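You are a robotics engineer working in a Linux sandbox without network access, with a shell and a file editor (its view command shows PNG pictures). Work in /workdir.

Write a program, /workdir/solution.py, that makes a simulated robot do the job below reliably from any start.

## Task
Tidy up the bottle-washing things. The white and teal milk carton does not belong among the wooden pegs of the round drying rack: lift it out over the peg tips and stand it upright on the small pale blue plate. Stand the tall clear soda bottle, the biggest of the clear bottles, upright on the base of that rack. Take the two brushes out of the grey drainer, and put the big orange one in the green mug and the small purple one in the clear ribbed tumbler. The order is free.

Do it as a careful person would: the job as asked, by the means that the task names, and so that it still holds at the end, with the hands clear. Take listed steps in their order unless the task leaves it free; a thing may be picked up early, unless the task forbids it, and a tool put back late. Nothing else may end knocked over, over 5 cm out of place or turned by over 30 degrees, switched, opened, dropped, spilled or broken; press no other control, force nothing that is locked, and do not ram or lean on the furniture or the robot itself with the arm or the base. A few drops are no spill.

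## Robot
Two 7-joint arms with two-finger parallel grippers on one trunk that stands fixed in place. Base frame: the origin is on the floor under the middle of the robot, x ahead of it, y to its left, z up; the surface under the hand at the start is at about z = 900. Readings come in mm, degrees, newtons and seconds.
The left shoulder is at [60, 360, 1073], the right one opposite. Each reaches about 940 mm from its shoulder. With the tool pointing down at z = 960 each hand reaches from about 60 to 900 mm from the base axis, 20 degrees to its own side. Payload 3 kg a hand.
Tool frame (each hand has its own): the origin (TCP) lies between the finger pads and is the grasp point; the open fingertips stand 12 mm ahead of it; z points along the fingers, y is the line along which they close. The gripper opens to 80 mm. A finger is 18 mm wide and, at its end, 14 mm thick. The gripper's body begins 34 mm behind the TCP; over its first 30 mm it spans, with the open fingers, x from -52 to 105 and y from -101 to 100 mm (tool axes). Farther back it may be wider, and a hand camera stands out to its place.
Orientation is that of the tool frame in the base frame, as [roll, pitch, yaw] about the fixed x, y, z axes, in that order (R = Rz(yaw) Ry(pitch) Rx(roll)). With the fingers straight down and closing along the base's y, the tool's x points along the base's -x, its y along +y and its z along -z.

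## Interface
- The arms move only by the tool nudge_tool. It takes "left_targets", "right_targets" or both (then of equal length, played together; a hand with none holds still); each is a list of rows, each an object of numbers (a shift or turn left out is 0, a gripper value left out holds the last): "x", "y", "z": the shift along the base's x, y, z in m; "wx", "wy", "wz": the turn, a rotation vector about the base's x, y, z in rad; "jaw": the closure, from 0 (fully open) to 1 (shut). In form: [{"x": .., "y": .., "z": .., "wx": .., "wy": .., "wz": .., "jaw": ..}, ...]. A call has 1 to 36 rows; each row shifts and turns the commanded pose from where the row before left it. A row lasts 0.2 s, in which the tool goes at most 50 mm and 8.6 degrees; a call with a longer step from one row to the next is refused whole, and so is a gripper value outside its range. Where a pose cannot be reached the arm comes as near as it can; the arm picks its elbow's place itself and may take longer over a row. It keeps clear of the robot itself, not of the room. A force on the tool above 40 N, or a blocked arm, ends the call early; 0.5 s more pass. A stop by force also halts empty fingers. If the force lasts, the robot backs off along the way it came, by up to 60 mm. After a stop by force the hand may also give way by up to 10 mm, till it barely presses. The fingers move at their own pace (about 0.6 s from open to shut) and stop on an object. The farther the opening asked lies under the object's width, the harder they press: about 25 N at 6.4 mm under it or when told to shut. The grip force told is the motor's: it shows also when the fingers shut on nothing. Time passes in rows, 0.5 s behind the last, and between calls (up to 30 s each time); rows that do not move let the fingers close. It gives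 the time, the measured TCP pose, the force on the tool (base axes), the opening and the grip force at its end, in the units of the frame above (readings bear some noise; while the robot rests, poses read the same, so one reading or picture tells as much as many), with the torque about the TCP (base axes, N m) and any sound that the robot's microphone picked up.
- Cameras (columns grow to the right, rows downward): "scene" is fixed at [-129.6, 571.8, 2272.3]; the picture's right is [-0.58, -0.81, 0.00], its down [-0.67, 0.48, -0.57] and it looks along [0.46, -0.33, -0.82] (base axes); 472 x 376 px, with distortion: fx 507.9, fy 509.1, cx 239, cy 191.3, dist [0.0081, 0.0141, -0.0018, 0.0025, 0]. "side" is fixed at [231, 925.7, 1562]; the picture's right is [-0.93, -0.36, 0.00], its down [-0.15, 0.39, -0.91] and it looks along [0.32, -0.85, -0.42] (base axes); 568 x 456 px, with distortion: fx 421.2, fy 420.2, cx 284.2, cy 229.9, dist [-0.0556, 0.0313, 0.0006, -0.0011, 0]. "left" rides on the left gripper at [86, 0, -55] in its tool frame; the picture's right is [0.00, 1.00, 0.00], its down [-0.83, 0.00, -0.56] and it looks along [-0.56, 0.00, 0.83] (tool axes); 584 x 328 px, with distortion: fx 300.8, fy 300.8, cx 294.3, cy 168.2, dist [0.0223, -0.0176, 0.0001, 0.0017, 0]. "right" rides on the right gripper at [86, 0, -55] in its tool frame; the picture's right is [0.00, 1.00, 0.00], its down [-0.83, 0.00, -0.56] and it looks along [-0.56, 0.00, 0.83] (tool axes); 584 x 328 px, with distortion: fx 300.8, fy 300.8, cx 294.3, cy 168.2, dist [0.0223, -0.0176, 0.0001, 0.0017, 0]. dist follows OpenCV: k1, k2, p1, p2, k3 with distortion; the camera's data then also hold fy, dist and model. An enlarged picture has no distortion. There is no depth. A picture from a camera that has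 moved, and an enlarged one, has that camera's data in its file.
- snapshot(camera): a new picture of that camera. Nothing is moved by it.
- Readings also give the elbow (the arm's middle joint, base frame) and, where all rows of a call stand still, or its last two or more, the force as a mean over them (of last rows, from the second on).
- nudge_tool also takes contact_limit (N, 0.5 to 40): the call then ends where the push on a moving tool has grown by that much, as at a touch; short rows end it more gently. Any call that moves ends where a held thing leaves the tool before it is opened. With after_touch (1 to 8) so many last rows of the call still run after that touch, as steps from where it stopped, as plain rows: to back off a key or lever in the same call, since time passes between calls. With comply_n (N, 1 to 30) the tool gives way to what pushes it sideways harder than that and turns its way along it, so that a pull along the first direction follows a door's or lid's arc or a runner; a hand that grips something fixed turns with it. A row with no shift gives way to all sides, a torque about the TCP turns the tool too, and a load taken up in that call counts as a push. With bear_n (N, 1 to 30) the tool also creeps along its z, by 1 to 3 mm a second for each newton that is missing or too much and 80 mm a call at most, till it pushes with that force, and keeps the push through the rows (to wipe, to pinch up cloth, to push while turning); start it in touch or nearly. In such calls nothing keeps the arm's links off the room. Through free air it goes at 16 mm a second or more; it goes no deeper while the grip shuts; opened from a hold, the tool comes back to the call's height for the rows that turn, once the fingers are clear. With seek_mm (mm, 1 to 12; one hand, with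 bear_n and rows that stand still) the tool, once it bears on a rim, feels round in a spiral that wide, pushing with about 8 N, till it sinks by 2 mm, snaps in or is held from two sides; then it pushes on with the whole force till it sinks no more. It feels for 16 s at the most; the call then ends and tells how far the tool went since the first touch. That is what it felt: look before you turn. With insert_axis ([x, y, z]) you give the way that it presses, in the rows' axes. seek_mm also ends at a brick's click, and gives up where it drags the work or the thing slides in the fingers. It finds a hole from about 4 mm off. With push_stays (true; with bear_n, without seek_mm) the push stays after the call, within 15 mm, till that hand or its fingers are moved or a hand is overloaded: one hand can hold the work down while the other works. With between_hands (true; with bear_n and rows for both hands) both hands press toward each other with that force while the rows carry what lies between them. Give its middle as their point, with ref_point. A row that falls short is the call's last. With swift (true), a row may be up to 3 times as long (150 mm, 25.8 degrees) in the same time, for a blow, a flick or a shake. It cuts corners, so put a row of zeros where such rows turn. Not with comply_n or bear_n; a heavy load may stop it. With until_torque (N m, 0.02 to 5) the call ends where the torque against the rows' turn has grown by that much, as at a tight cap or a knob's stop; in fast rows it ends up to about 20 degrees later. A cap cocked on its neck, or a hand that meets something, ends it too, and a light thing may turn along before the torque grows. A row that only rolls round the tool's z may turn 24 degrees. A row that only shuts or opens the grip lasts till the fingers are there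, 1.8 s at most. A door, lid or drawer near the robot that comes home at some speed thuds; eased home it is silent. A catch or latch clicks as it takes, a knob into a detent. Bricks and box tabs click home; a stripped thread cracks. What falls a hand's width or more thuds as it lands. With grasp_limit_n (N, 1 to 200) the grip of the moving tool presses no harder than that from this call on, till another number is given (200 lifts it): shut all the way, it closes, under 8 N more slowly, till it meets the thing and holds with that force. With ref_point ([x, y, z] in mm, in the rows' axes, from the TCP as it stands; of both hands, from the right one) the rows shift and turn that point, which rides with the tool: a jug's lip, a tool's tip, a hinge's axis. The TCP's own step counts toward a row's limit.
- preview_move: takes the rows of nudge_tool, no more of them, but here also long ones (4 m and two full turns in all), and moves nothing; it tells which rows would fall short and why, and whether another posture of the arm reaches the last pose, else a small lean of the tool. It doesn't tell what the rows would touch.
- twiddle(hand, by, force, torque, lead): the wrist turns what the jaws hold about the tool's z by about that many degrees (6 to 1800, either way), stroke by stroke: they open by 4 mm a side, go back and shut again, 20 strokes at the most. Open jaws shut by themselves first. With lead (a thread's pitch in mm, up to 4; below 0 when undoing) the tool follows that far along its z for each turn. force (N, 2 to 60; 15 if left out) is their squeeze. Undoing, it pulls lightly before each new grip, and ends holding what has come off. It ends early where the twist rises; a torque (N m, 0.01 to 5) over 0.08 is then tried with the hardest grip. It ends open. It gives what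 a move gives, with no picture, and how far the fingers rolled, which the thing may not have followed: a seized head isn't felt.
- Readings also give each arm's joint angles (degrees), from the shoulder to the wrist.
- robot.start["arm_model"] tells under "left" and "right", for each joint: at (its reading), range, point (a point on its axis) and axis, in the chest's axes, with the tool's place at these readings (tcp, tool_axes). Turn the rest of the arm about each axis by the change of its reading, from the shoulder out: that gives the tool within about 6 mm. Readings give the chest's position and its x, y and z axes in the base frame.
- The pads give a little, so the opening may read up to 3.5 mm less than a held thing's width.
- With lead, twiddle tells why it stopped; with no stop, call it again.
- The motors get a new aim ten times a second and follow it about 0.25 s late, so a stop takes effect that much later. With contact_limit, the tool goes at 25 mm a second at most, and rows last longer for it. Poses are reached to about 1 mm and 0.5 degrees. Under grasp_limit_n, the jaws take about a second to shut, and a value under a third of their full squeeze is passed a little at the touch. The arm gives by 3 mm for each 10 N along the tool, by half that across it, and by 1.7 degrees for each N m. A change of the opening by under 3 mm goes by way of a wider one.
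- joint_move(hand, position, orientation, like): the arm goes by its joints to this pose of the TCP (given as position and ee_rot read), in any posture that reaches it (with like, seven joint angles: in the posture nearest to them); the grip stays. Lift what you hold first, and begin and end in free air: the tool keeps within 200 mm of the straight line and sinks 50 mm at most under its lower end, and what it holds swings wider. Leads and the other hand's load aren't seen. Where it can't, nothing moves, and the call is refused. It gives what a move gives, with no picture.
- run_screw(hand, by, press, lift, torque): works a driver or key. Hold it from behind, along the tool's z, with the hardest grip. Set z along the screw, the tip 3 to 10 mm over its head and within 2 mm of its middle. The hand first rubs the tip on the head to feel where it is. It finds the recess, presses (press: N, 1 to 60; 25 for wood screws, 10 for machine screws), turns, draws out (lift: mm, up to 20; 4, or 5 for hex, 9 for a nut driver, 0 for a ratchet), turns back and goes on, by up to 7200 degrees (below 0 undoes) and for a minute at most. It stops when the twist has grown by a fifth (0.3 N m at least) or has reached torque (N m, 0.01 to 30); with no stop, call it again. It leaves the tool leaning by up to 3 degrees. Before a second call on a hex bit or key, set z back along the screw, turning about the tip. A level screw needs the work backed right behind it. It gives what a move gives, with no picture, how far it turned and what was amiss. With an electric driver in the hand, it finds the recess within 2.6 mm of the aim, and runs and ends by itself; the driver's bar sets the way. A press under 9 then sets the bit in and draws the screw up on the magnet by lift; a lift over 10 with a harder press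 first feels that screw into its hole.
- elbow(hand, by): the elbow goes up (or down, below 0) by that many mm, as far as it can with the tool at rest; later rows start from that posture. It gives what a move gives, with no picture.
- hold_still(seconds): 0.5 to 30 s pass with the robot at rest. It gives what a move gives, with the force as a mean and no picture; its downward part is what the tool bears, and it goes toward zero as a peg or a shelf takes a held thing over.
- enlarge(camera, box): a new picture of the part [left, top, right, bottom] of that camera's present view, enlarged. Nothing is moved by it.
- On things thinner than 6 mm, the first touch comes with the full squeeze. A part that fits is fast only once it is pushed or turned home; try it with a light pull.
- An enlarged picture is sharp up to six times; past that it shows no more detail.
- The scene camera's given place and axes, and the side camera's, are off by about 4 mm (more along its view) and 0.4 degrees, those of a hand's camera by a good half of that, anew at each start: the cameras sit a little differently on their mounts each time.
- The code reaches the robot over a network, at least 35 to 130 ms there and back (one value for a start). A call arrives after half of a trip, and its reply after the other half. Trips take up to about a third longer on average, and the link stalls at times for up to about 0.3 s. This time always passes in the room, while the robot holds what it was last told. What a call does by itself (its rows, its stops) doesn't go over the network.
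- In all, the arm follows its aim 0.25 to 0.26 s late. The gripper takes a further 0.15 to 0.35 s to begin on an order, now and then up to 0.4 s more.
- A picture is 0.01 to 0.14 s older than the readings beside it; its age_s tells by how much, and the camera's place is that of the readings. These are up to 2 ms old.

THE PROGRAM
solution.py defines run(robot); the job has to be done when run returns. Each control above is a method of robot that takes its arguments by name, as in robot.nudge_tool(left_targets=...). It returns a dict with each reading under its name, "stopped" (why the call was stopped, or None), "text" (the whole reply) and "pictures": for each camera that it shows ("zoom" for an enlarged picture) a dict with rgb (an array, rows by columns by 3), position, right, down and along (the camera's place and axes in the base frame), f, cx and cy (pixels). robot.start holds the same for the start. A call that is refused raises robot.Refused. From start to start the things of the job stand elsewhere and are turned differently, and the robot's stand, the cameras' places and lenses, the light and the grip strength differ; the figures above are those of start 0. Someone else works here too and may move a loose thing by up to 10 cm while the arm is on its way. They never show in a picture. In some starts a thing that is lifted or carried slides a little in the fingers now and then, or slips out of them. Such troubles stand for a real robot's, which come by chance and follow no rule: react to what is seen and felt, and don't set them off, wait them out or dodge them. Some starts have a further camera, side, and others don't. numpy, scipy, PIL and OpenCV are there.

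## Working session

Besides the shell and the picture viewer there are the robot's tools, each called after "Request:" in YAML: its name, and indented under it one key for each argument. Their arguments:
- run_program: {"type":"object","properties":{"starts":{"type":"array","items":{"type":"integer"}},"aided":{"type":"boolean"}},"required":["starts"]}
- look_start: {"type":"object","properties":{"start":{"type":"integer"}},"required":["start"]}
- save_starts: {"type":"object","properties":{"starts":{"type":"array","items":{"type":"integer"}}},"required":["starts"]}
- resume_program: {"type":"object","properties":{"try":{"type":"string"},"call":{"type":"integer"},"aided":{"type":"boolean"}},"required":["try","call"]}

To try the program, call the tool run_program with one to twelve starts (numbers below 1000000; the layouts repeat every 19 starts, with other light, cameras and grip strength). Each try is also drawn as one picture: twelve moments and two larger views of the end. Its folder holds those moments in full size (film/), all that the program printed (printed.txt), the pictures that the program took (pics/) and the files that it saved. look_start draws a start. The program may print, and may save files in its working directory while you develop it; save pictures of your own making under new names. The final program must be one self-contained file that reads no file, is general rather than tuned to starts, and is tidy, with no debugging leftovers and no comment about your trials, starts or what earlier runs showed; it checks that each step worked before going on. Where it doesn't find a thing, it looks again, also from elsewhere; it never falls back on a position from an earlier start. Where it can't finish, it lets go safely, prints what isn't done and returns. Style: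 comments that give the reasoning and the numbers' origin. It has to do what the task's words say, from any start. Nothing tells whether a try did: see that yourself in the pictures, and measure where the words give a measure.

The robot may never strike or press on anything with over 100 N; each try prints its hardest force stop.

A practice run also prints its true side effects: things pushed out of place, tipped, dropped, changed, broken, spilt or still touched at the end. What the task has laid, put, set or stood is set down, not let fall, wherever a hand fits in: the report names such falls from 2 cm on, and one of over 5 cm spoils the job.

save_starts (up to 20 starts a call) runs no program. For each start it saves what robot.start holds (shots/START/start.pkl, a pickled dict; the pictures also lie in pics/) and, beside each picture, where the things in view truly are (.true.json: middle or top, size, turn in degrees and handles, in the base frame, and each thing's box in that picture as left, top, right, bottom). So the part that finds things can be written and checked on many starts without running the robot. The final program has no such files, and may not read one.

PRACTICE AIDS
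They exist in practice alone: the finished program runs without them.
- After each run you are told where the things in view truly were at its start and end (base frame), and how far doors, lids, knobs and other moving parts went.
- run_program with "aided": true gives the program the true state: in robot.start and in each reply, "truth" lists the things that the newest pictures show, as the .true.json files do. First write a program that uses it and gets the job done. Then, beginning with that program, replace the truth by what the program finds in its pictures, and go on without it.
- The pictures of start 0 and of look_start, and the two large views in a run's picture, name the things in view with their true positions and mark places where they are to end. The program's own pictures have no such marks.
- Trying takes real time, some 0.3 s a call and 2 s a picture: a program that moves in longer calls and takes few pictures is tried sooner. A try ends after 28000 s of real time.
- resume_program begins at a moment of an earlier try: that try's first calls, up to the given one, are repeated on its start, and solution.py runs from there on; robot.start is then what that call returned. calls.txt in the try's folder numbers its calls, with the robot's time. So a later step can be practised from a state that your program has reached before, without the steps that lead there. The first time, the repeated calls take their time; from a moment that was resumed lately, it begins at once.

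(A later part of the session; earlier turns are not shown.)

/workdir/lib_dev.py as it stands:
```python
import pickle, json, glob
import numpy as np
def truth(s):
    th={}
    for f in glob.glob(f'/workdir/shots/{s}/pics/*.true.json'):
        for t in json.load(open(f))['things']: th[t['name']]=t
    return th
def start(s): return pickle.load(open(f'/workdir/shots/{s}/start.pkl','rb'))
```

View /workdir/v/m1.png

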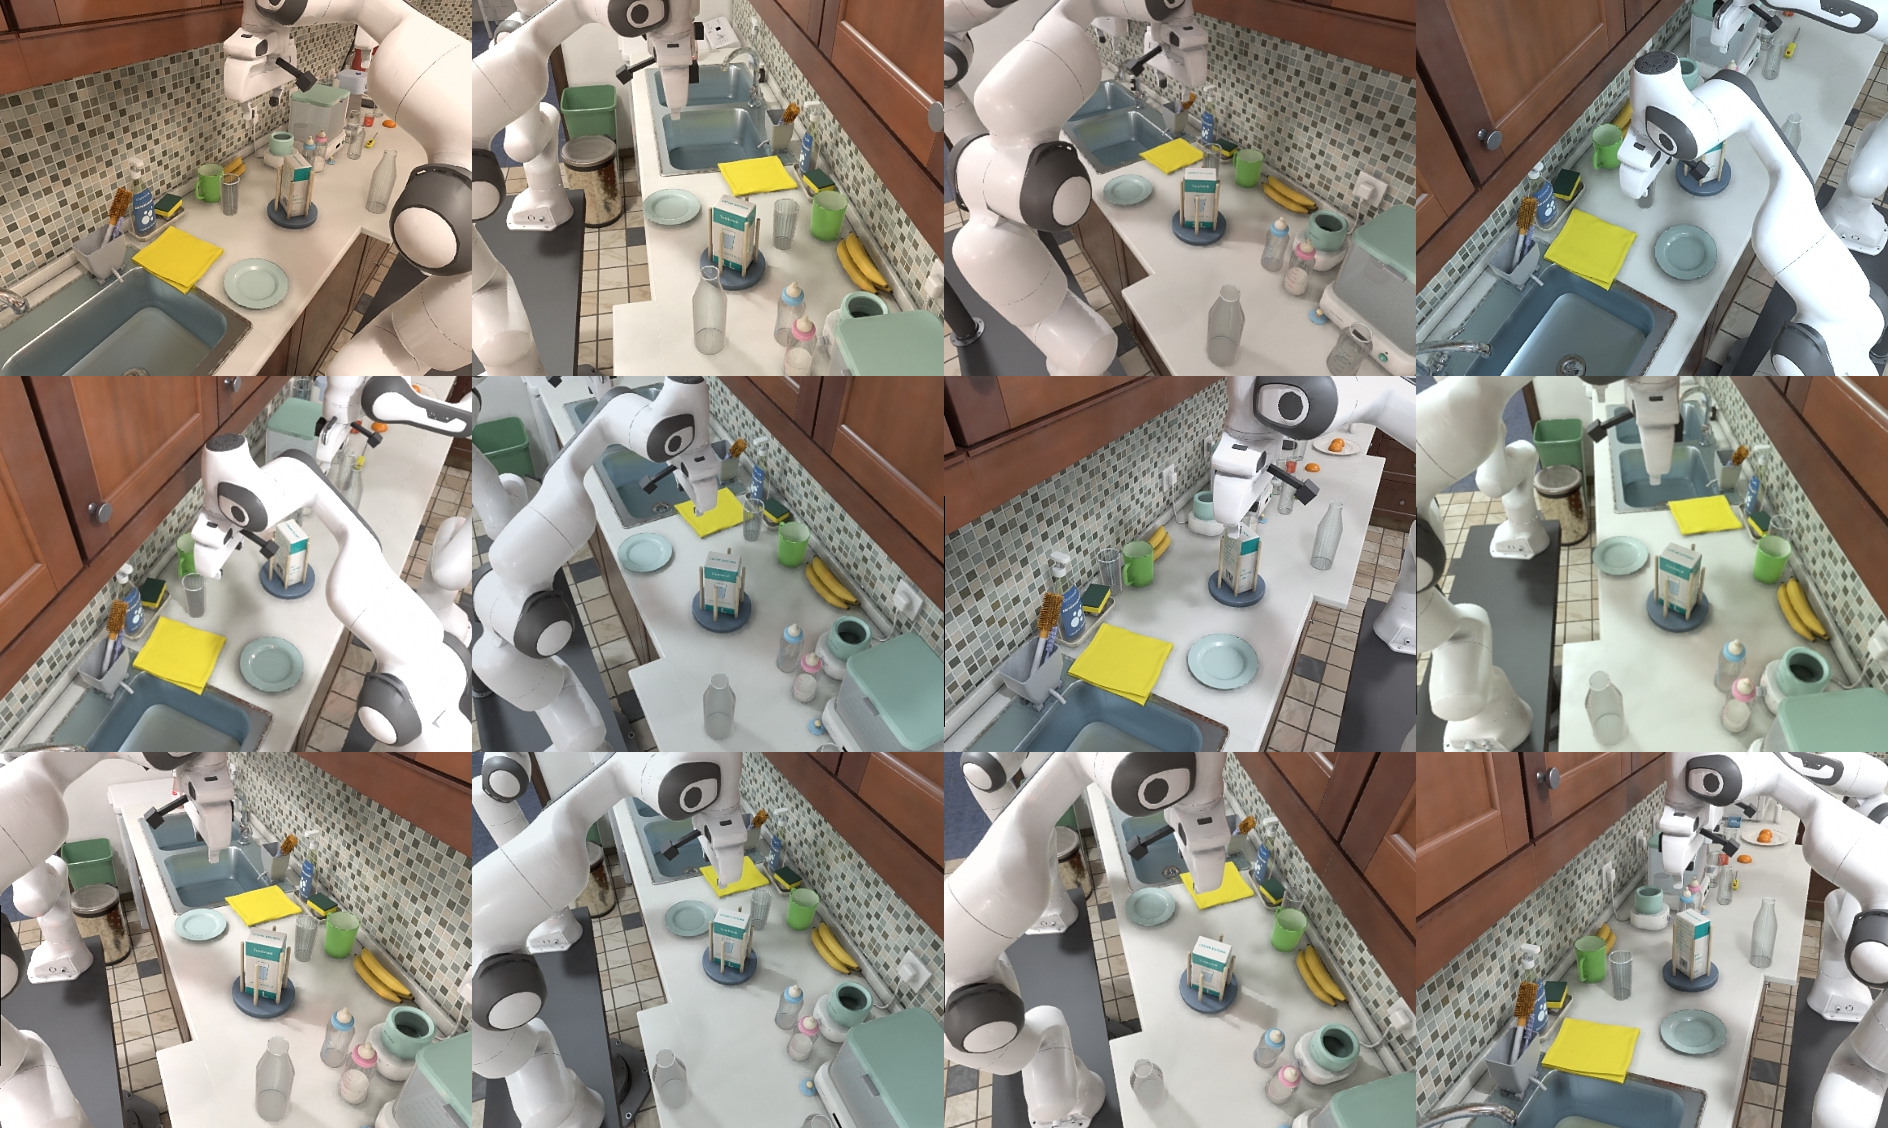

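View /workdir/v/m2.png

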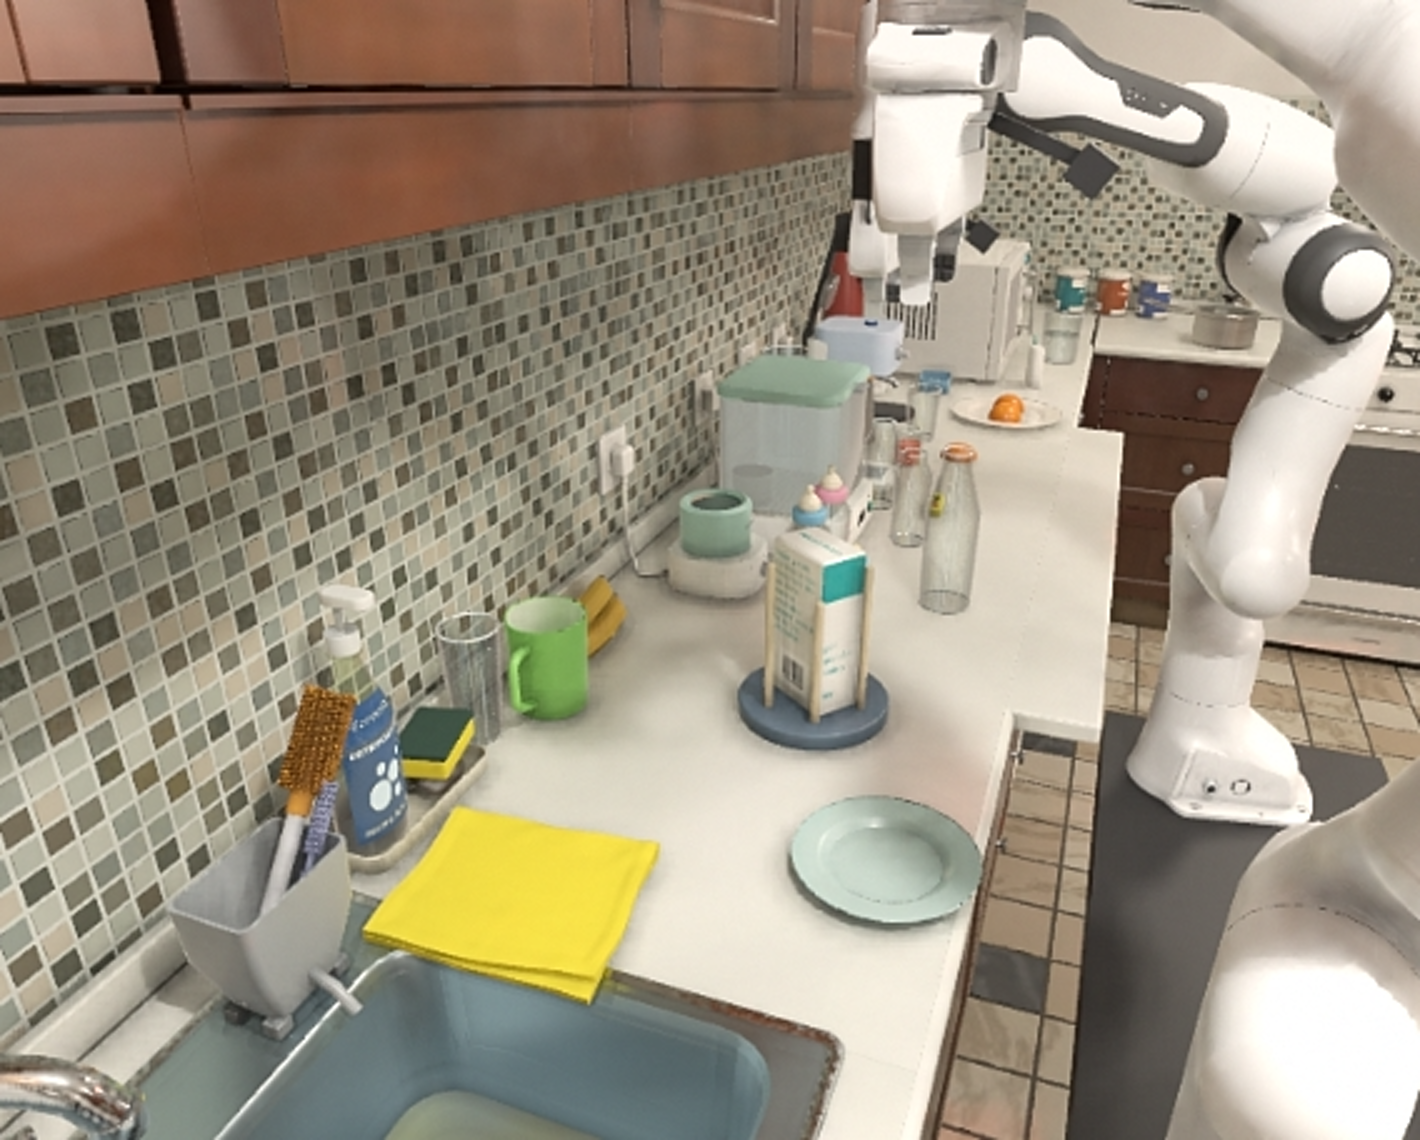

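```bash
cd /workdir; cat > base0.py <<'E'
import numpy as np, cv2, pickle, time
from scipy.spatial.transform import Rotation as Rot

def frame(z, xh):
    z=np.array(z,float); z/=np.linalg.norm(z)
    x=np.array(xh,float); x-=z*(x@z); x/=np.linalg.norm(x)
    return np.column_stack([x,np.cross(z,x),z])
def Rz(a): return Rot.from_euler('z',a,degrees=True).as_matrix()
def Ry(a): return Rot.from_euler('y',a,degrees=True).as_matrix()
def Rx(a): return Rot.from_euler('x',a,degrees=True).as_matrix()
DOWN=np.diag([-1.,1,-1])
class B:
    def __init__(s,robot):
        s.r=robot; s.last=robot.start; s.n=0
    def pose(s,h):
        return np.array(s.last[h+'_position'],float), Rot.from_euler('xyz',s.last[h+'_ee_rot'],degrees=True).as_matrix()
    def rows(s,h,way,step=40,ang=7):
        p,R=s.pose(h); rows=[]
        for q,S in way:
            q=p if q is None else np.array(q,float); S=R if S is None else S
            w=Rot.from_matrix(S@R.T).as_rotvec()
            n=int(max(1,np.ceil(np.linalg.norm(q-p)/step),np.ceil(np.degrees(np.linalg.norm(w))/ang)))
            d=(q-p)/n/1000; w=w/n
            rows+=[dict(x=d[0],y=d[1],z=d[2],wx=w[0],wy=w[1],wz=w[2]) for i in range(n)]
            p,R=q,S
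        return [{k:float(v) for k,v in r.items()} for r in rows]
    def say(s,h,tag=''):
        L=s.last
        print(tag,h,'t',L['time'],L[h+'_position'],L[h+'_ee_rot'],'F',L[h+'_ft_force'],'T',L[h+'_torque'],'w',L[h+'_gripper_width'],L[h+'_gripper_force'],'q',L[h+'_joint angles'],'el',L[h+'_elbow'],L['stopped'])
    def go(s,h,*way,step=40,ang=7,**kw):
        rows=s.rows(h,way,step,ang)
        for i in range(0,len(rows),36):
            s.last=s.r.nudge_tool(**{h+'_targets':rows[i:i+36]},**kw)
            if s.last['stopped']: break
        s.say(h,'go')
        return s.last
    def jaw(s,h,j,**kw):
        s.last=s.r.nudge_tool(**{h+'_targets':[dict(jaw=j)]},**kw); s.say(h,'jaw')
    def save(s,name,pic):
        pickle.dump(pic,open(name+'.pkl','wb'))
    def snap(s,c,name):
        r=s.r.snapshot(camera=c); p=r['pictures'][c]; s.save(name,p); return r
    def zoom(s,c,box,name):
        r=s.r.enlarge(camera=c,box=[int(b) for b in box]); p=r['pictures']['zoom']; s.save(name,p); return r
def proj(p,X):
    d=np.asarray(X,float)-p['position']
    z=d@p['along']
    return np.stack([d@p['right']/z*p['f']+p['cx'],d@p['down']/z*p.get('fy',p['f'])+p['cy']],-1)
E
cat base0.py - > solution.py <<'E'
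def run(robot):
    b=B(robot)
    T={t['name']:t for t in robot.start['truth']}
    print([m for m in dir(robot)])
    import os; print(os.getcwd(), os.path.exists('/workdir/base0.py'), os.cpu_count())
    t0=time.process_time(); a=np.random.rand(1000,1000); a@a; print('cpu',time.process_time()-t0)
    S=robot.start['pictures']
    def zo(c,pic,X,r,name):
        u,v=proj(pic,X); H,W=pic['rgb'].shape[:2]
        q=b.zoom(c,[max(0,u-r),max(0,v-r),min(W,u+r),min(H,v+r)],name); p=q['pictures']['zoom']
        print(name,q['text'],{k:(v if k!='rgb' else v.shape) for k,v in p.items()}, q.keys())
    zo('side',S['side'],T['bottle brush']['centre'],80,'a')
    zo('side',S['side'],T['milk carton']['centre'],55,'b')
    zo('side',S['side'],T['soda bottle']['centre'],45,'c')
    zo('right',S['right'],T['milk carton']['centre'],80,'d')
    r=b.go('left',([520,400,1200],Ry(-25)@DOWN))
    print(r['text'], r['pictures'].keys())
    p=b.snap('left','e')['pictures']['left']
    zo('left',p,T['bottle brush']['centre'],110,'f')
    b.go('left',([520,400,1250],Ry(-60)@DOWN))
    b.snap('left','g')
    b.go('left',([580,400,1120],Ry(-60)@DOWN))
    p=b.snap('left','h')['pictures']['left']
    zo('left',p,np.array(T['bottle brush']['centre'])+[0,-30,30],120,'i')
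    b.snap('side','j');b.snap('scene','k')
    print(robot.preview_move(left_targets=[dict(x=.3),dict(x=.3)]))
E
```

```text
(no output)
```

Request:
run_program:
  starts: [0]
  aided: true

```text
start 0: the program ran to its end; ended at 6 s after 15 calls; force stops 0; side effects: none; picture: runs/002_start0/film.png
truly, at the start (base frame, mm): milk carton middle [500.0, -100.0, 1017.0], turned -37.0 degrees; dessert plate middle [361.0, 142.0, 909.0], turned 83.0 degrees; soda bottle middle [404.0, -438.0, 1012.0], turned 84.0 degrees; bottle drying rack middle [500.0, -100.0, 1000.0], turned -90.0 degrees; bottle brush middle [784.0, 425.0, 1020.0], turned -90.0 degrees; green plastic mug middle [792.0, 12.0, 959.0], turned 90.0 degrees; teat brush middle [764.0, 440.0, 990.0], turned -90.0 degrees; ribbed tumbler middle [840.0, 77.0, 968.0], turned -90.0 degrees; blue baby bottle teat middle [580.0, -345.0, 1061.0], turned -90.0 degrees; pink baby bottle teat middle [575.0, -435.0, 1061.0], turned -90.0 degrees
truly, at the end (base frame, mm): milk carton middle [500.0, -100.0, 1017.0], turned -37.0 degrees; dessert plate middle [361.0, 142.0, 909.0], turned 83.0 degrees; soda bottle middle [404.0, -438.0, 1012.0], turned 84.0 degrees; bottle drying rack middle [500.0, -100.0, 1000.0], turned -90.0 degrees; bottle brush middle [784.0, 425.0, 1020.0], turned -90.0 degrees; green plastic mug middle [792.0, 12.0, 959.0], turned 90.0 degrees; teat brush middle [764.0, 440.0, 990.0], turned -90.0 degrees; ribbed tumbler middle [840.0, 77.0, 968.0], turned -90.0 degrees; yellow cloth middle [660.0, 298.0, 907.0], its own corners [[545.0, 387.0, 904.0], [547.0, 371.0, 913.0], [756.0, 393.0, 911.0], [755.0, 395.0, 905.0]], 53% lying open; cutlery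 drainer middle [759.0, 464.0, 964.0], turned -90.0 degrees; dish soap bottle pump middle [817.0, 278.0, 1164.0], slid to -0.0 (shut 0.0, open 14.0); dish soap bottle middle [829.0, 278.0, 1018.0], turned -90.0 degrees; soap tray middle [829.0, 226.0, 911.0], turned -90.0 degrees; dish sponge middle [829.0, 175.0, 950.0]; blue baby bottle teat middle [580.0, -345.0, 1061.0], turned -90.0 degrees; wire scourer middle [829.0, 178.0, 919.0], turned -90.0 degrees
truly, parts that move: dish soap bottle pump slides from 0 (shut) to 14 (open) mm: -0 at the start, -0 to -0 on the way, -0 at the end; kitchen tap spout turns from 0 (shut) to 75 (open) degrees: 0 at the start, 0 to 0 on the way, 0 at the end
'size': [176.0, 176.0, 19.0], 'yaw': 83.0, 'tilt': 0, 'foot_top_z': [900.0, 919.0]}, {'name': 'soda bottle', 'centre': [404.0, -438.0, 1012.0], 'size': [76.0, 72.0, 225.0], 'yaw': 84.0, 'tilt': 0, 'foot_top_z': [900.0, 1125.0]}, {'name': 'bottle drying rack', 'centre': [500.0, -100.0, 1000.0], 'size': [176.0, 173.0, 200.0], 'yaw': -90.0, 'tilt': 0, 'foot_top_z': [900.0, 1100.0]}, {'name': 'bottle brush', 'centre': [784.0, 425.0, 1020.0], 'size': [19.0, 19.0, 245.0], 'yaw': -90.0, 'tilt': 38, 'foot_top_z': [917.0, 1123.0], 'handles': [[784.0, 417.0, 1029.0]]}, {'name': 'green plastic mug', 'centre': [792.0, 12.0, 959.0], 'size': [131.0, 92.0, 118.0], 'yaw': 90.0, 'tilt': 0, 'foot_top_z': [900.0, 1018.0], 'handles': [[792.0, 71.0, 967.0]]}, {'name': 'teat brush', 'centre': [764.0, 440.0, 990.0], 'size': [9.0, 9.0, 170.0], 'yaw': -90.0, 'tilt': 35, 'foot_top_z': [918.0, 1062.0], 'handles': [[764.0, 435.0, 997.0]]}, {'name': 'ribbed tumbler', 'centre': [840.0, 77.0, 968.0], 'size': [68.0, 68.0, 135.0], 'yaw': -90.0, 'tilt': 0, 'foot_top_z': [900.0, 1035.0]}, {'name': 'yellow cloth',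 'centre': [660.0, 298.0, 907.0], 'corners': [[776.0, 214.0, 903.0], [755.0, 395.0, 905.0], [545.0, 387.0, 904.0], [565.0, 199.0, 912.0]], 'top_z': 914.0, 'own_corners': [[545.0, 387.0, 904.0], [547.0, 371.0, 913.0], [756.0, 393.0, 911.0], [755.0, 395.0, 905.0]], 'lies_open': 0.53}, {'name': 'cutlery drainer', 'centre': [759.0, 464.0, 964.0], 'size': [114.0, 110.0, 125.0], 'yaw': -90.0, 'tilt': 0, 'foot_top_z': [902.0, 1027.0]}, {'name': 'dish soap bottle pump', 'centre': [817.0, 278.0, 1164.0], 'handles': [[829.0, 278.0, 1171.0]], 'moves': 'slides', 'axis': [0.0, 0.0, -1.0], 'now': -0.0, 'shut_open': [0.0, 14.0]}, {'name': 'dish soap bottle', 'centre': [829.0, 278.0, 1018.0], 'size': [86.0, 52.0, 228.0], 'yaw': -90.0, 'tilt': 0, 'foot_top_z': [904.0, 1132.0]}, {'name': 'soap tray', 'centre': [829.0, 226.0, 911.0], 'size': [200.0, 82.0, 22.0], 'yaw': -90.0, 'tilt': 0, 'foot_top_z': [900.0, 922.0]}, {'name': 'dish sponge', 'centre': [829.0, 175.0, 950.0], 'corners': [[868.0, 140.0, 963.0], [847.0, 224.0, 963.0], [790.0, 210.0, 963.0], [811.0, 125.0, 963.0]], 'top_z': 964.0}, {'name': 'blue baby bottle teat', 'centre': [580.0, -345.0, 1061.0], 'size': [47.0, 47.0, 49.0], 'yaw': -90.0, 'tilt': 0, 'foot_top_z': [1036.0, 1085.0]}, {'name': 'wire scourer', 'centre': [829.0, 178.0, 919.0], 'size': [62.0, 52.0, 30.0], 'yaw': -90.0, 'tilt': 0, 'foot_top_z': [904.0, 934.0]}], 'pictures': {}}
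```

```bash
cd /workdir; ls runs/ runs/002_start0 runs/002_start0/*/; cut -c1-900 runs/002_start0/printed.txt; cat runs/002_start0/calls.txt | cut -c1-200
```

```text
runs/:
002_start0

runs/002_start0:
a.pkl
b.pkl
c.pkl
calls.txt
d.pkl
e.pkl
f.pkl
film
film.png
g.pkl
h.pkl
i.pkl
j.pkl
k.pkl
pics
printed.txt
solution.py

runs/002_start0/film/:
00_0s.png
01_0s.png
02_6s.png
03_6s.png
04_6s.png
05_6s.png
06_6s.png
07_6s.png
08_6s.png
09_6s.png
10_6s.png
11_6s.png

runs/002_start0/pics/:
000_left.json
000_left.png
000_right.json
000_right.png
000_scene.json
000_scene.png
000_side.json
000_side.png
001_zoom.json
001_zoom.png
002_zoom.json
002_zoom.png
003_zoom.json
003_zoom.png
004_zoom.json
004_zoom.png
006_left.json
006_left.png
007_zoom.json
007_zoom.png
009_left.json
009_left.png
012_left.json
012_left.png
013_zoom.json
013_zoom.png
014_side.json
014_side.png
015_scene.json
015_scene.png
['Refused', '__class__', '__delattr__', '__dict__', '__dir__', '__doc__', '__eq__', '__firstlineno__', '__format__', '__ge__', '__getattr__', '__getattribute__', '__getstate__', '__gt__', '__hash__', '__init__', '__init_subclass__', '__le__', '__lt__', '__module__', '__ne__', '__new__', '__reduce__', '__reduce_ex__', '__repr__', '__setattr__', '__sizeof__', '__static_attributes__', '__str__', '__subclasshook__', '__weakref__', '_answer', '_n', 'start']
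/workdir/runs/002_start0 True 2
cpu 0.06966711000000003
a 2.76 times; it has an f, cx and cy of its own {'position': array([ 231. ,  925.7, 1562. ]), 'right': array([-0.9345, -0.3559,  0.    ]), 'down': array([-0.1499,  0.3938, -0.9069]), 'along': array([ 0.3227, -0.8475, -0.4214]), 'f': 1163.8, 'cx': 766.6, 'cy': -72.5, 'age_s': 0.017, 'rgb': (453, 568, 3)} dict_keys(['stopped', 'text', '2.76 times; it has an f, cx and cy of its own', 'truth', 'pictures'])
b 4.09 times; it has an f, cx and cy of its own {'position': array([ 231. ,  925.7, 1562. ]), 'right': array([-0.9345, -0.3559,  0.    ]), 'down': array([-0.1499,  0.3938, -0.9069]), 'along': array([ 0.3227, -0.8475, -0.4214]), 'f': 1724.5, 'cx': 119.9, 'cy': 156.0, 'age_s': 0.02, 'rgb': (453, 568, 3)} dict_keys(['stopped', 'text', '4.09 times; it has an f, cx and cy of its own', 'truth', 'pictures'])
c 4.99 times; it has an f, cx and cy of its own {'position': array([ 231. ,  925.7, 1562. ]), 'right': array([-0.9345, -0.3559,  0.    ]), 'down': array([-0.1499,  0.3938, -0.9069]), 'along': array([ 0.3227, -0.8475, -0.4214]), 'f': 2100.6, 'cx': -187.0, 'cy': 322.0, 'age_s': 0.047, 'rgb': (453, 568, 3)} dict_keys(['stopped', 'text', '4.99 times; it has an f, cx and cy of its own', 'truth', 'pictures'])
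d 2.08 times; it has an f, cx and cy of its own {'position': array([ 370.8, -161. , 1422. ]), 'right': array([3.e-04, 1.e+00, 8.e-04]), 'down': array([ 8.268e-01, -7.000e-04,  5.625e-01]), 'along': array([ 5.625e-01,  5.000e-04, -8.268e-01]), 'f': 626.4, 'cx': 199.6, 'cy': 348.4, 'age_s': 0.02, 'rgb': (327, 584, 3)} dict_keys(['stopped', 'text', '2.08 times; it has an f, cx and cy of its own', 'truth', 'pictures'])
go left t 2.7 [518.7, 398.5, 1201.5] [-179.7, 24.9, -180.0] F [-0.5, 0.0, 1.3] T [0.07, -0.05, 0.01] w 79.8 0.2 q [7.0, -32.6, -10.7, 138.8, -5.5, 48.6, -0.7] el [-40.9, 388.2, 1383.1] None
time: 2.7
left_position: [518.7, 398.5, 1201.5]
left_ee_rot: [-179.7, 24.9, -180.0]
left_ft_force: [-0.5, 0.0, 1.3]
left_torque: [0.07, -0.05, 0.01]
left_gripper_width: 79.8
left_gripper_force: 0.2
left_joint angles: [7.0, -32.6, -10.7, 138.8, -5.5, 48.6, -0.7]
left_elbow: [-40.9, 388.2, 1383.1]
right_position: [457.1, -161.8, 1367.5]
right_ee_rot: [180.0, 0.0, -180.0]
right_ft_force: [-0.4, -0.5, -0.1]
right_torque: [0.01, -0.05, 0.04]
right_gripper_width: 80.1
right_gripper_force: 0.0
right_joint angles: [12.7, -14.1, 11.0, 89.5, 2.8, 104.4, 24.1]
right_elbow: [59.0, -343.4, 1399.2]
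left joints allow a turn about the tool's z of: [250.0, -170.0]
chest position: [-0.3, -0.0, 1073.1]
chest axes: [[1.0, 0.0, 0.0001], [0.0, 1.0, 0.0002], [-0.0001, -0.0002, 1.0]] dict_keys([])
f 1.49 times; it has an f, cx and cy of its own {'position': array([ 418.7,  399.1, 1214. ]), 'right': array([ 0.0015,  1.    , -0.0031]), 'down': array([0.5122, 0.0018, 0.8589]), 'along': array([ 0.8589, -0.0028, -0.5122]), 'f': 448.8, 'cx': 263.0, 'cy': 143.2, 'age_s': 0.024, 'rgb': (327, 584, 3)} dict_keys(['stopped', 'text', '1.49 times; it has an f, cx and cy of its own', 'truth', 'pictures'])
go left t 4.6 [520.5, 400.4, 1249.4] [179.6, 60.1, 179.8] F [-0.1, 0.4, 0.3] T [0.03, 0.01, -0.03] w 79.8 0.0 q [4.7, -41.2, -10.8, 155.9, -8.2, 4.9, 0.1] el [-84.0, 387.4, 1362.0] None
go left t 6.0 [580.8, 400.0, 1119.8] [179.6, 60.2, 179.7] F [-0.6, -0.9, -0.6] T [-0.02, 0.03, 0.01] w 79.8 0.1 q [10.3, -15.3, -17.6, 156.9, -9.0, -22.1, 0.9] el [57.8, 383.9, 1398.6] None
i 1.37 times; it has an f, cx and cy of its own {'position': array([ 491.8,  400.1, 1072.4]), 'right': array([-5.0e-04,  1.0e+00,  4.2e-03]), 'down': array([-0.0762, -0.0043,  0.997 ]), 'along': array([9.97e-01, 2.00e-04, 7.62e-02]), 'f': 411.8, 'cx': 300.8, 'cy': 227.7, 'age_s': 0.022, 'rgb': (327, 584, 3)} dict_keys(['stopped', 'text', '1.37 times; it has an f, cx and cy of its own', 'truth', 'pictures'])
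{'stopped': None, 'text': 'left hand would fall short: row 2 (row 2: the arm is stretched; short by 183.0 mm and 0.0 degrees; no clear posture reaches the last pose from here)', 'left hand would fall short': 'row 2 (row 2: the arm is stretched; short by 183.0 mm and 0.0 degrees; no clear posture reaches the last pose from here)', 'truth': [{'name': 'milk carton', 'centre': [500.0, -100.0, 1017.0], 'size': [92.0, 60.0, 190.0], 'yaw': -37.0, 'tilt': 0, 'foot_top_z': [922.0, 1112.0]}, {'name': 'dessert plate', 'centre': [361.0, 142.0, 909.0], 'size': [176.0, 176.0, 19.0], 'yaw': 83.0, 'tilt': 0, 'foot_top_z': [900.0, 919.0]}, {'name': 'soda bottle', 'centre': [404.0, -438.0, 1012.0], 'size': [76.0, 72.0, 225.0], 'yaw': 84.0, 'tilt': 0, 'foot_top_z': [900.0, 1125.0]}, {'name': 'bottle drying rack', 'centre': [500.0, -100.0, 1000.0], 'size': [176.0, 173.0, 200.0], 'yaw': -90.0, 'tilt': 0, 'fo
1 0.1 s enlarge
2 0.2 s enlarge
3 0.3 s enlarge
4 0.3 s enlarge
5 2.7 s nudge_tool
6 2.8 s snapshot
7 2.8 s enlarge
8 4.6 s nudge_tool
9 4.6 s snapshot
10 6.0 s nudge_tool
11 6.0 s snapshot
12 6.1 s enlarge
13 6.2 s snapshot
14 6.2 s snapshot
15 6.3 s preview_move
```

```bash
cd /workdir; cat >> lib_dev.py <<'E'
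import cv2
def mont(ims,nc,out=None,scale=1):
    h=max(i.shape[0] for i in ims); w=max(i.shape[1] for i in ims)
    nr=(len(ims)+nc-1)//nc
    M=np.zeros((nr*h,nc*w,3),np.uint8)
    for i,im in enumerate(ims):
        if im.ndim==2: im=np.dstack([im]*3)
        M[i//nc*h:i//nc*h+im.shape[0],i%nc*w:i%nc*w+im.shape[1]]=im
    if scale!=1: M=cv2.resize(M,None,fx=scale,fy=scale,interpolation=cv2.INTER_AREA if scale<1 else cv2.INTER_CUBIC)
    cv2.imwrite(out or '/workdir/v/m.png',M[...,::-1])
def ld(f): return pickle.load(open(f,'rb'))
E
python3 - <<'E'
from lib_dev import *
mont([ld(f'runs/002_start0/{k}.pkl')['rgb'] for k in 'abcdefhij'],3)
E
```

```text
(no output)
```

View /workdir/v/m.png

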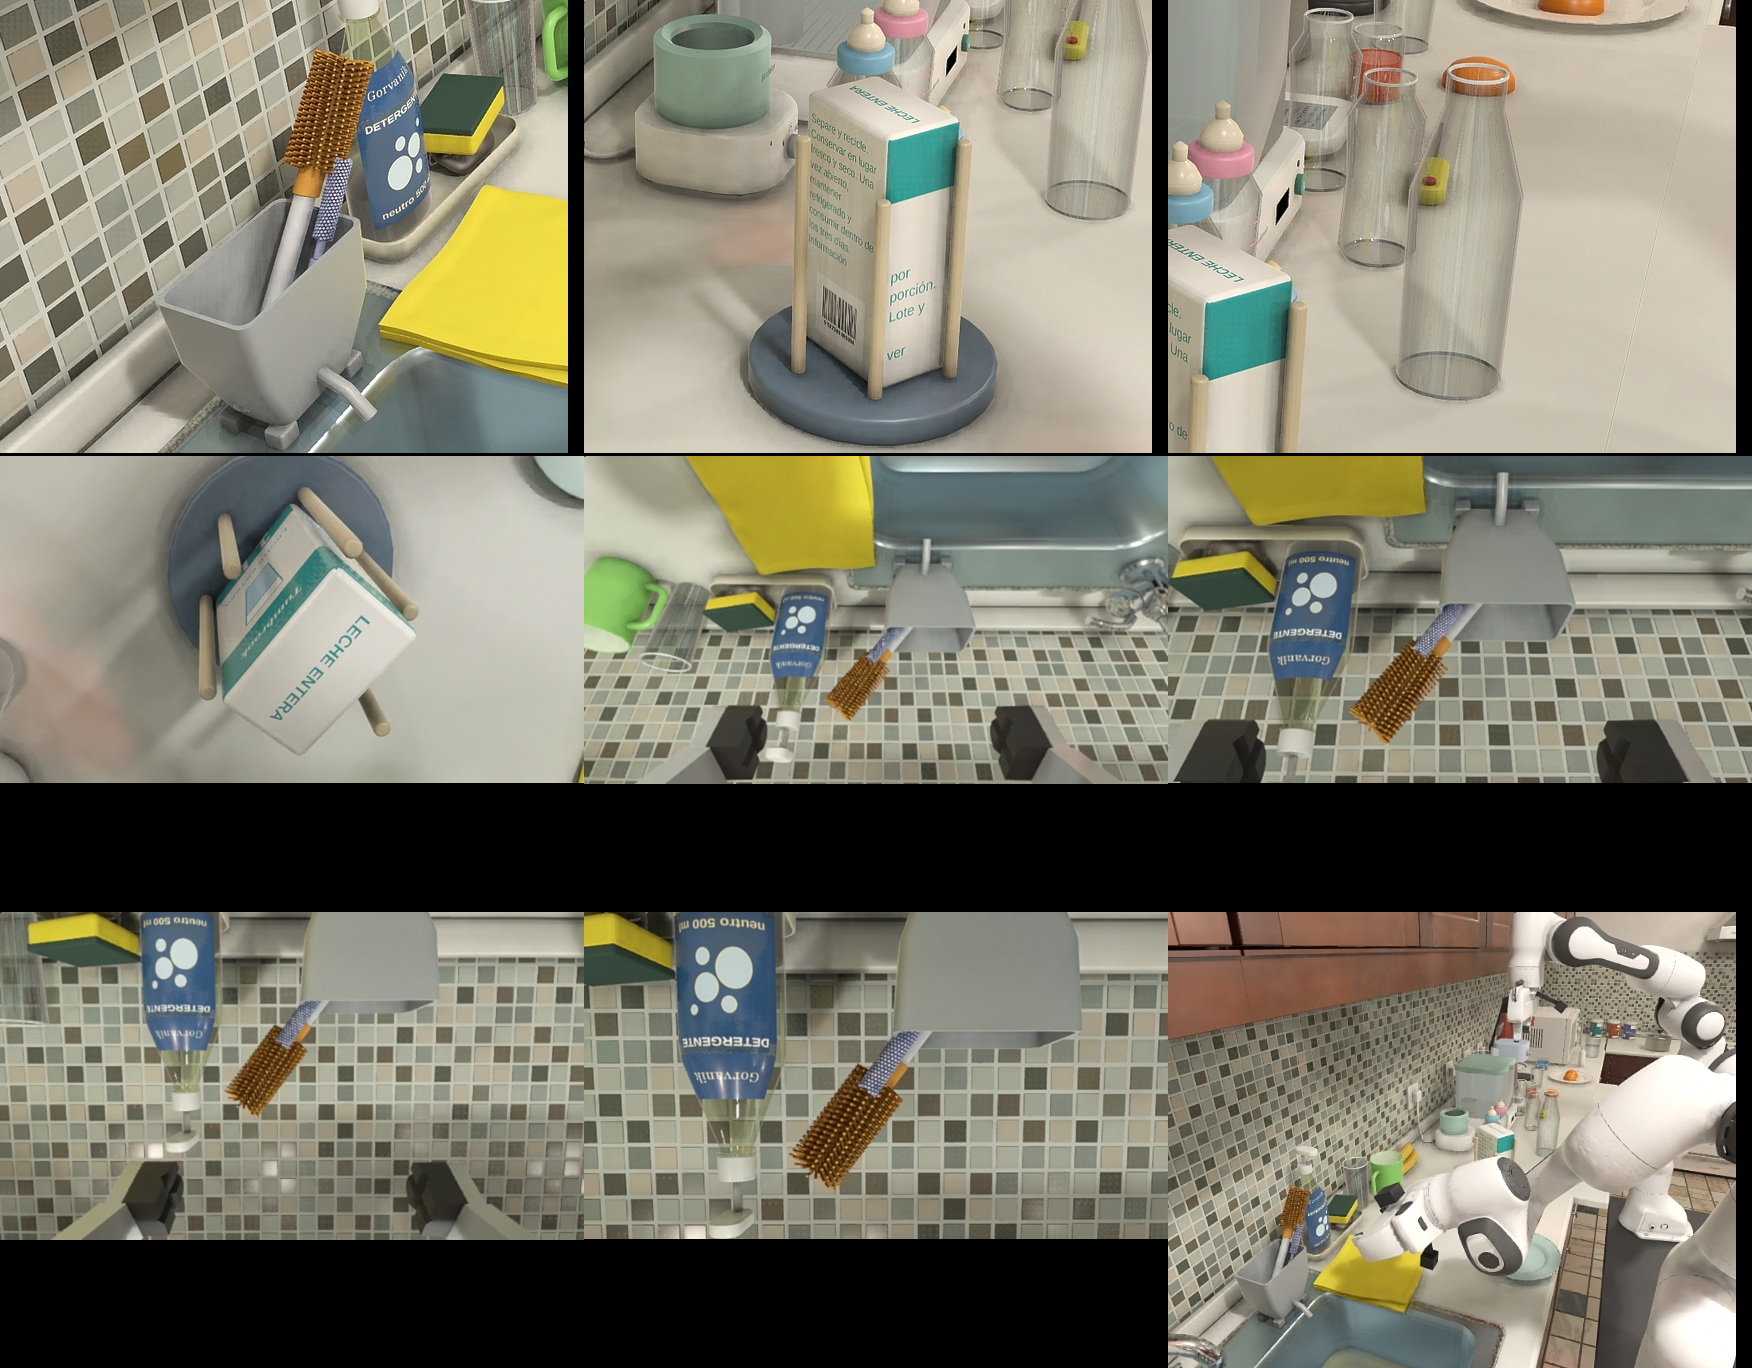

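```bash
cd /workdir; cat >> lib_dev.py <<'E'
def proj(p,X):
    d=np.asarray(X,float)-p['position']
    z=d@p['along']; a=d@p['right']/z; b=d@p['down']/z
    if 'dist' in p:
        k1,k2,p1,p2,k3=p['dist']; r=a*a+b*b; g=1+k1*r+k2*r*r
        a,b=a*g+2*p1*a*b+p2*(r+2*a*a), b*g+p1*(r+2*b*b)+2*p2*a*b
    return np.stack([a*p['f']+p['cx'],b*p.get('fy',p['f'])+p['cy']],-1)
def ray(p,u,v):
    K=np.array([[p['f'],0,p['cx']],[0,p.get('fy',p['f']),p['cy']],[0,0,1]])
    a,b=cv2.undistortPoints(np.array([[[u,v]]],float),K,np.array(p.get('dist',np.zeros(5)),float))[0,0]
    d=p['along']+a*p['right']+b*p['down']; return d/np.linalg.norm(d)
def tri(*obs):
    A=np.zeros((3,3));b=np.zeros(3)
    for p,u,v in obs:
        d=ray(p,u,v);M=np.eye(3)-np.outer(d,d);A+=M;b+=M@p['position']
    X=np.linalg.solve(A,b)
    return X.round(1),[np.linalg.norm(np.cross(X-p['position'],ray(p,u,v))).round(1) for p,u,v in obs]
def onplane(p,u,v,ax,val):
    d=ray(p,u,v); return (p['position']+d*(val-p['position'][ax])/d[ax]).round(1)
E
python3 - <<'E'
from lib_dev import *
xs=np.arange(500,720,4);zs=np.arange(1350,1600,4);S=np.zeros((len(xs),len(zs)))
for s in range(19):
    o=np.array(truth(s)['bottle drying rack']['centre'])-[500,-100,1000]
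    for c in('scene','side'):
        p=start(s)['pictures'][c]; im=cv2.GaussianBlur(p['rgb'].astype(np.float32),(0,0),1)
        br=((im[...,0]>1.35*im[...,1])&(im[...,0]>1.4*im[...,2])).astype(np.float32)
        X=np.stack(np.meshgrid(xs+o[0],np.arange(-400,500,20)+o[1],zs,indexing='ij'),-1).astype(float)
        for sg in(1,-1):
            uv=np.rint(proj(p,X+sg*np.array([4,0,4]))).astype(int);H,W=br.shape
            ok=(uv[...,0]>=0)&(uv[...,0]<W)&(uv[...,1]>=0)&(uv[...,1]<H)
            v=br[uv[...,1].clip(0,H-1),uv[...,0].clip(0,W-1)]
            if sg==1: v1,ok1=v,ok
        S+=((v1-v)*ok*ok1).sum(1)
i,j=np.unravel_index(S.argmax(),S.shape);print(xs[i],zs[j],S.max())
P={k:ld(f'runs/002_start0/{k}.pkl') for k in 'abcdefghij'}
b,d=P['b'],P['d']
print('pegs')
print(tri((b,883-584,203),(d,355,550-456)))
print(tri((b,883-584,203),(d,411,610-456)))
print(tri((b,965-584,142),(d,355,550-456)))
print(tri((b,803-584,140),(d,382,729-456)))
print(onplane(b,875-584,395,2,922),onplane(b,950-584,374,2,922),onplane(b,798-584,371,2,922),onplane(d,225,520-456,2,922),onplane(d,207,600-456,2,922),onplane(d,304,493-456,2,922))
i=P['i']
print('big head',[onplane(i,u-584,v-912,0,784) for u,v in[(795,1160),(835,1189),(902,1100),(860,1066)]])
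print('small',[onplane(i,u-584,v-912,0,764) for u,v in[(862,1085),(879,1096),(900,1032),(918,1040)]])
a=P['a']
print('drainer',tri((a,243,330),(i,1081-584,1032-912)),tri((a,156,298),(i,1050-584,1046-912)),tri((a,360,222),(i,895-584,1031-912)))
E
```

```text
596 1494 579.0
pegs
(array([ 467.3,  -70.4, 1050.5]), [np.float64(16.4), np.float64(16.4)])
(array([ 477.6,  -41.8, 1068.4]), [np.float64(1.3), np.float64(1.3)])
(array([ 437.4,  -85.4, 1099.7]), [np.float64(2.6), np.float64(2.6)])
(array([ 536.9,  -55.6, 1097.8]), [np.float64(1.6), np.float64(1.6)])
[475.7 -43.2 922. ] [434.4 -87.4 922. ] [534.  -53.6 922. ] [ 457.3 -141.9  922. ] [ 515.7 -154.8  922. ] [439.3 -85.3 922. ]
big head [array([ 784.,  336., 1109.]), array([ 784. ,  364.2, 1130.1]), array([ 784. ,  412.4, 1066.7]), array([ 784. ,  383. , 1042.8])]
small [array([ 764. ,  385.3, 1057.1]), array([ 764. ,  396.5, 1064.4]), array([ 764. ,  410.3, 1023. ]), array([ 764. ,  422. , 1028.2])]
drainer (array([ 739.9,  519.2, 1025. ]), [np.float64(3.5), np.float64(3.5)]) (array([ 805.9,  523.9, 1027.3]), [np.float64(1.2), np.float64(1.2)]) (array([ 737.3,  408.1, 1025.3]), [np.float64(2.6), np.float64(2.6)])
```

```bash
cd /workdir; cat >> base0.py <<'E'
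def level(yaw,pitch,roll):
    "tool pointing along yaw, pitched down, camera on top at roll 0"
    return Rz(yaw)@Ry(pitch)@Rx(roll)@frame([1,0,0],[0,0,1])
E
cat base0.py - > solution.py <<'E'
def run(robot):
    b=B(robot)
    T={t['name']:t for t in robot.start['truth']}
    b.go('left',([520,400,1250],level(0,40,-179)))
    b.go('left',([520,400,1300],level(0,10,-179)))
    b.snap('left','a')
    b.go('left',([620,400,1250],level(0,10,-179)))
    b.snap('left','b')
    b.go('left',([620,400,1250],level(0,30,-179)),(None,level(0,30,-90)))
    b.go('left',(None,level(0,30,0)))
    b.snap('left','c');b.snap('side','d')
    b.go('right',([520,-100,1250],level(70,45,180)))
    b.snap('right','e')
    b.go('left',([700,373,1130],level(0,25,0)))
    b.snap('left','f')
    b.snap('right','g')
    b.snap('side','h');b.snap('scene','i')
E
```

```text
(no output)
```

Request:
run_program:
  starts: [0]
  aided: true

```text
start 0: the program ran to its end; ended at 18 s after 16 calls; force stops 0; side effects: none; picture: runs/003_start0/film.png
truly, at the start (base frame, mm): milk carton middle [500.0, -100.0, 1017.0], turned -37.0 degrees; dessert plate middle [361.0, 142.0, 909.0], turned 83.0 degrees; soda bottle middle [404.0, -438.0, 1012.0], turned 84.0 degrees; bottle drying rack middle [500.0, -100.0, 1000.0], turned -90.0 degrees; bottle brush middle [784.0, 425.0, 1020.0], turned -90.0 degrees; green plastic mug middle [792.0, 12.0, 959.0], turned 90.0 degrees; teat brush middle [764.0, 440.0, 990.0], turned -90.0 degrees; ribbed tumbler middle [840.0, 77.0, 968.0], turned -90.0 degrees; blue baby bottle teat middle [580.0, -345.0, 1061.0], turned -90.0 degrees; pink baby bottle teat middle [575.0, -435.0, 1061.0], turned -90.0 degrees
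truly, at the end (base frame, mm): milk carton middle [500.0, -100.0, 1017.0], turned -37.0 degrees; dessert plate middle [361.0, 142.0, 909.0], turned 83.0 degrees; soda bottle middle [404.0, -438.0, 1012.0], turned 84.0 degrees; bottle drying rack middle [500.0, -100.0, 1000.0], turned -90.0 degrees; bottle brush middle [784.0, 425.0, 1020.0], turned -90.0 degrees; green plastic mug middle [792.0, 12.0, 959.0], turned 90.0 degrees; teat brush middle [764.0, 440.0, 990.0], turned -90.0 degrees; ribbed tumbler middle [840.0, 77.0, 968.0], turned -90.0 degrees; dish soap bottle pump middle [817.0, 278.0, 1164.0], slid to -0.0 (shut 0.0, open 14.0); cutlery drainer middle [759.0, 464.0, 964.0], turned -90.0 degrees; dish soap bottle middle [829.0, 278.0, 1018.0], turned -90.0 degrees; yellow cloth middle [660.0, 298.0, 907.0], its own corners [[545.0, 387.0, 904.0], [547.0, 371.0, 913.0], [756.0, 393.0, 911.0], [755.0, 395.0, 905.0]], 53% lying open; soap tray middle [829.0, 226.0, 911.0], turned -90.0 degrees; dish sponge middle [829.0, 175.0, 950.0]; wire scourer middle [829.0, 178.0, 919.0], turned -90.0 degrees; blue baby bottle middle [580.0, -345.0, 975.0], turned -90.0 degrees
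truly, parts that move: dish soap bottle pump slides from 0 (shut) to 14 (open) mm: -0 at the start, -0 to -0 on the way, -0 at the end; kitchen tap spout turns from 0 (shut) to 75 (open) degrees: 0 at the start, 0 to 0 on the way, 0 at the end
go left t 2.5 [519.3, 399.8, 1251.1] [179.1, 50.2, 178.5] F [-0.3, 0.5, 0.7] T [0.03, -0.06, -0.01] w 79.8 0.2 q [7.6, -41.6, -12.6, 149.9, -10.4, 21.1, 1.2] el [-86.9, 398.2, 1363.1] None
go left t 4.2 [519.6, 398.8, 1300.1] [174.2, 79.8, 174.2] F [-0.1, -0.5, 0.0] T [-0.01, 0.0, 0.01] w 79.8 0.0 q [3.2, -38.7, -11.0, 158.2, -11.9, -19.8, 2.5] el [-70.9, 385.3, 1370.8] None
go left t 5.4 [620.6, 400.3, 1250.9] [174.2, 79.8, 174.2] F [-0.8, 0.2, -0.1] T [-0.01, 0.0, 0.0] w 79.8 0.2 q [6.2, -14.0, -13.4, 146.0, -11.4, -32.3, 4.3] el [62.3, 382.1, 1400.9] None
go left t 9.2 [620.0, 400.7, 1248.4] [119.8, -0.2, 89.8] F [0.3, 0.1, -0.3] T [-0.02, -0.02, -0.01] w 79.8 0.0 q [29.7, -24.2, -37.4, 137.3, -46.5, 3.7, -58.8] el [24.4, 436.4, 1388.0] None
go left t 12.4 [619.9, 401.2, 1248.9] [-179.8, -59.8, 0.1] F [-0.1, -0.8, 0.0] T [0.0, 0.02, -0.02] w 79.8 0.0 q [47.3, -31.5, -52.0, 133.8, -68.6, 13.0, -133.3] el [23.7, 493.3, 1368.4] None
go right t 15.4 [519.4, -99.7, 1250.2] [-179.7, 44.9, -109.6] F [-0.9, 0.2, 1.5] T [-0.04, -0.01, -0.03] w 80.1 0.1 q [34.2, -22.6, -10.3, 128.0, 38.0, 47.2, -66.4] el [30.5, -396.1, 1397.4] None
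go left t 17.6 [700.5, 374.8, 1127.3] [-180.0, -65.1, 0.0] F [-0.6, -0.4, -0.9] T [-0.03, -0.01, -0.03] w 79.8 0.0 q [93.5, -25.2, -95.4, 118.6, -131.9, 11.1, -71.4] el [149.3, 494.1, 1358.4] None
```

```bash
cd /workdir; d=$(ls -d runs/* | tail -1); cat $d/printed.txt; python3 - $d <<'E'
from lib_dev import *
import sys
mont([ld(f'{sys.argv[1]}/{k}.pkl')['rgb'] for k in 'abcefgdhi'],3)
E
```

```text
go left t 2.5 [519.3, 399.8, 1251.1] [179.1, 50.2, 178.5] F [-0.3, 0.5, 0.7] T [0.03, -0.06, -0.01] w 79.8 0.2 q [7.6, -41.6, -12.6, 149.9, -10.4, 21.1, 1.2] el [-86.9, 398.2, 1363.1] None
go left t 4.2 [519.6, 398.8, 1300.1] [174.2, 79.8, 174.2] F [-0.1, -0.5, 0.0] T [-0.01, 0.0, 0.01] w 79.8 0.0 q [3.2, -38.7, -11.0, 158.2, -11.9, -19.8, 2.5] el [-70.9, 385.3, 1370.8] None
go left t 5.4 [620.6, 400.3, 1250.9] [174.2, 79.8, 174.2] F [-0.8, 0.2, -0.1] T [-0.01, 0.0, 0.0] w 79.8 0.2 q [6.2, -14.0, -13.4, 146.0, -11.4, -32.3, 4.3] el [62.3, 382.1, 1400.9] None
go left t 9.2 [620.0, 400.7, 1248.4] [119.8, -0.2, 89.8] F [0.3, 0.1, -0.3] T [-0.02, -0.02, -0.01] w 79.8 0.0 q [29.7, -24.2, -37.4, 137.3, -46.5, 3.7, -58.8] el [24.4, 436.4, 1388.0] None
go left t 12.4 [619.9, 401.2, 1248.9] [-179.8, -59.8, 0.1] F [-0.1, -0.8, 0.0] T [0.0, 0.02, -0.02] w 79.8 0.0 q [47.3, -31.5, -52.0, 133.8, -68.6, 13.0, -133.3] el [23.7, 493.3, 1368.4] None
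go right t 15.4 [519.4, -99.7, 1250.2] [-179.7, 44.9, -109.6] F [-0.9, 0.2, 1.5] T [-0.04, -0.01, -0.03] w 80.1 0.1 q [34.2, -22.6, -10.3, 128.0, 38.0, 47.2, -66.4] el [30.5, -396.1, 1397.4] None
go left t 17.6 [700.5, 374.8, 1127.3] [-180.0, -65.1, 0.0] F [-0.6, -0.4, -0.9] T [-0.03, -0.01, -0.03] w 79.8 0.0 q [93.5, -25.2, -95.4, 118.6, -131.9, 11.1, -71.4] el [149.3, 494.1, 1358.4] None
```

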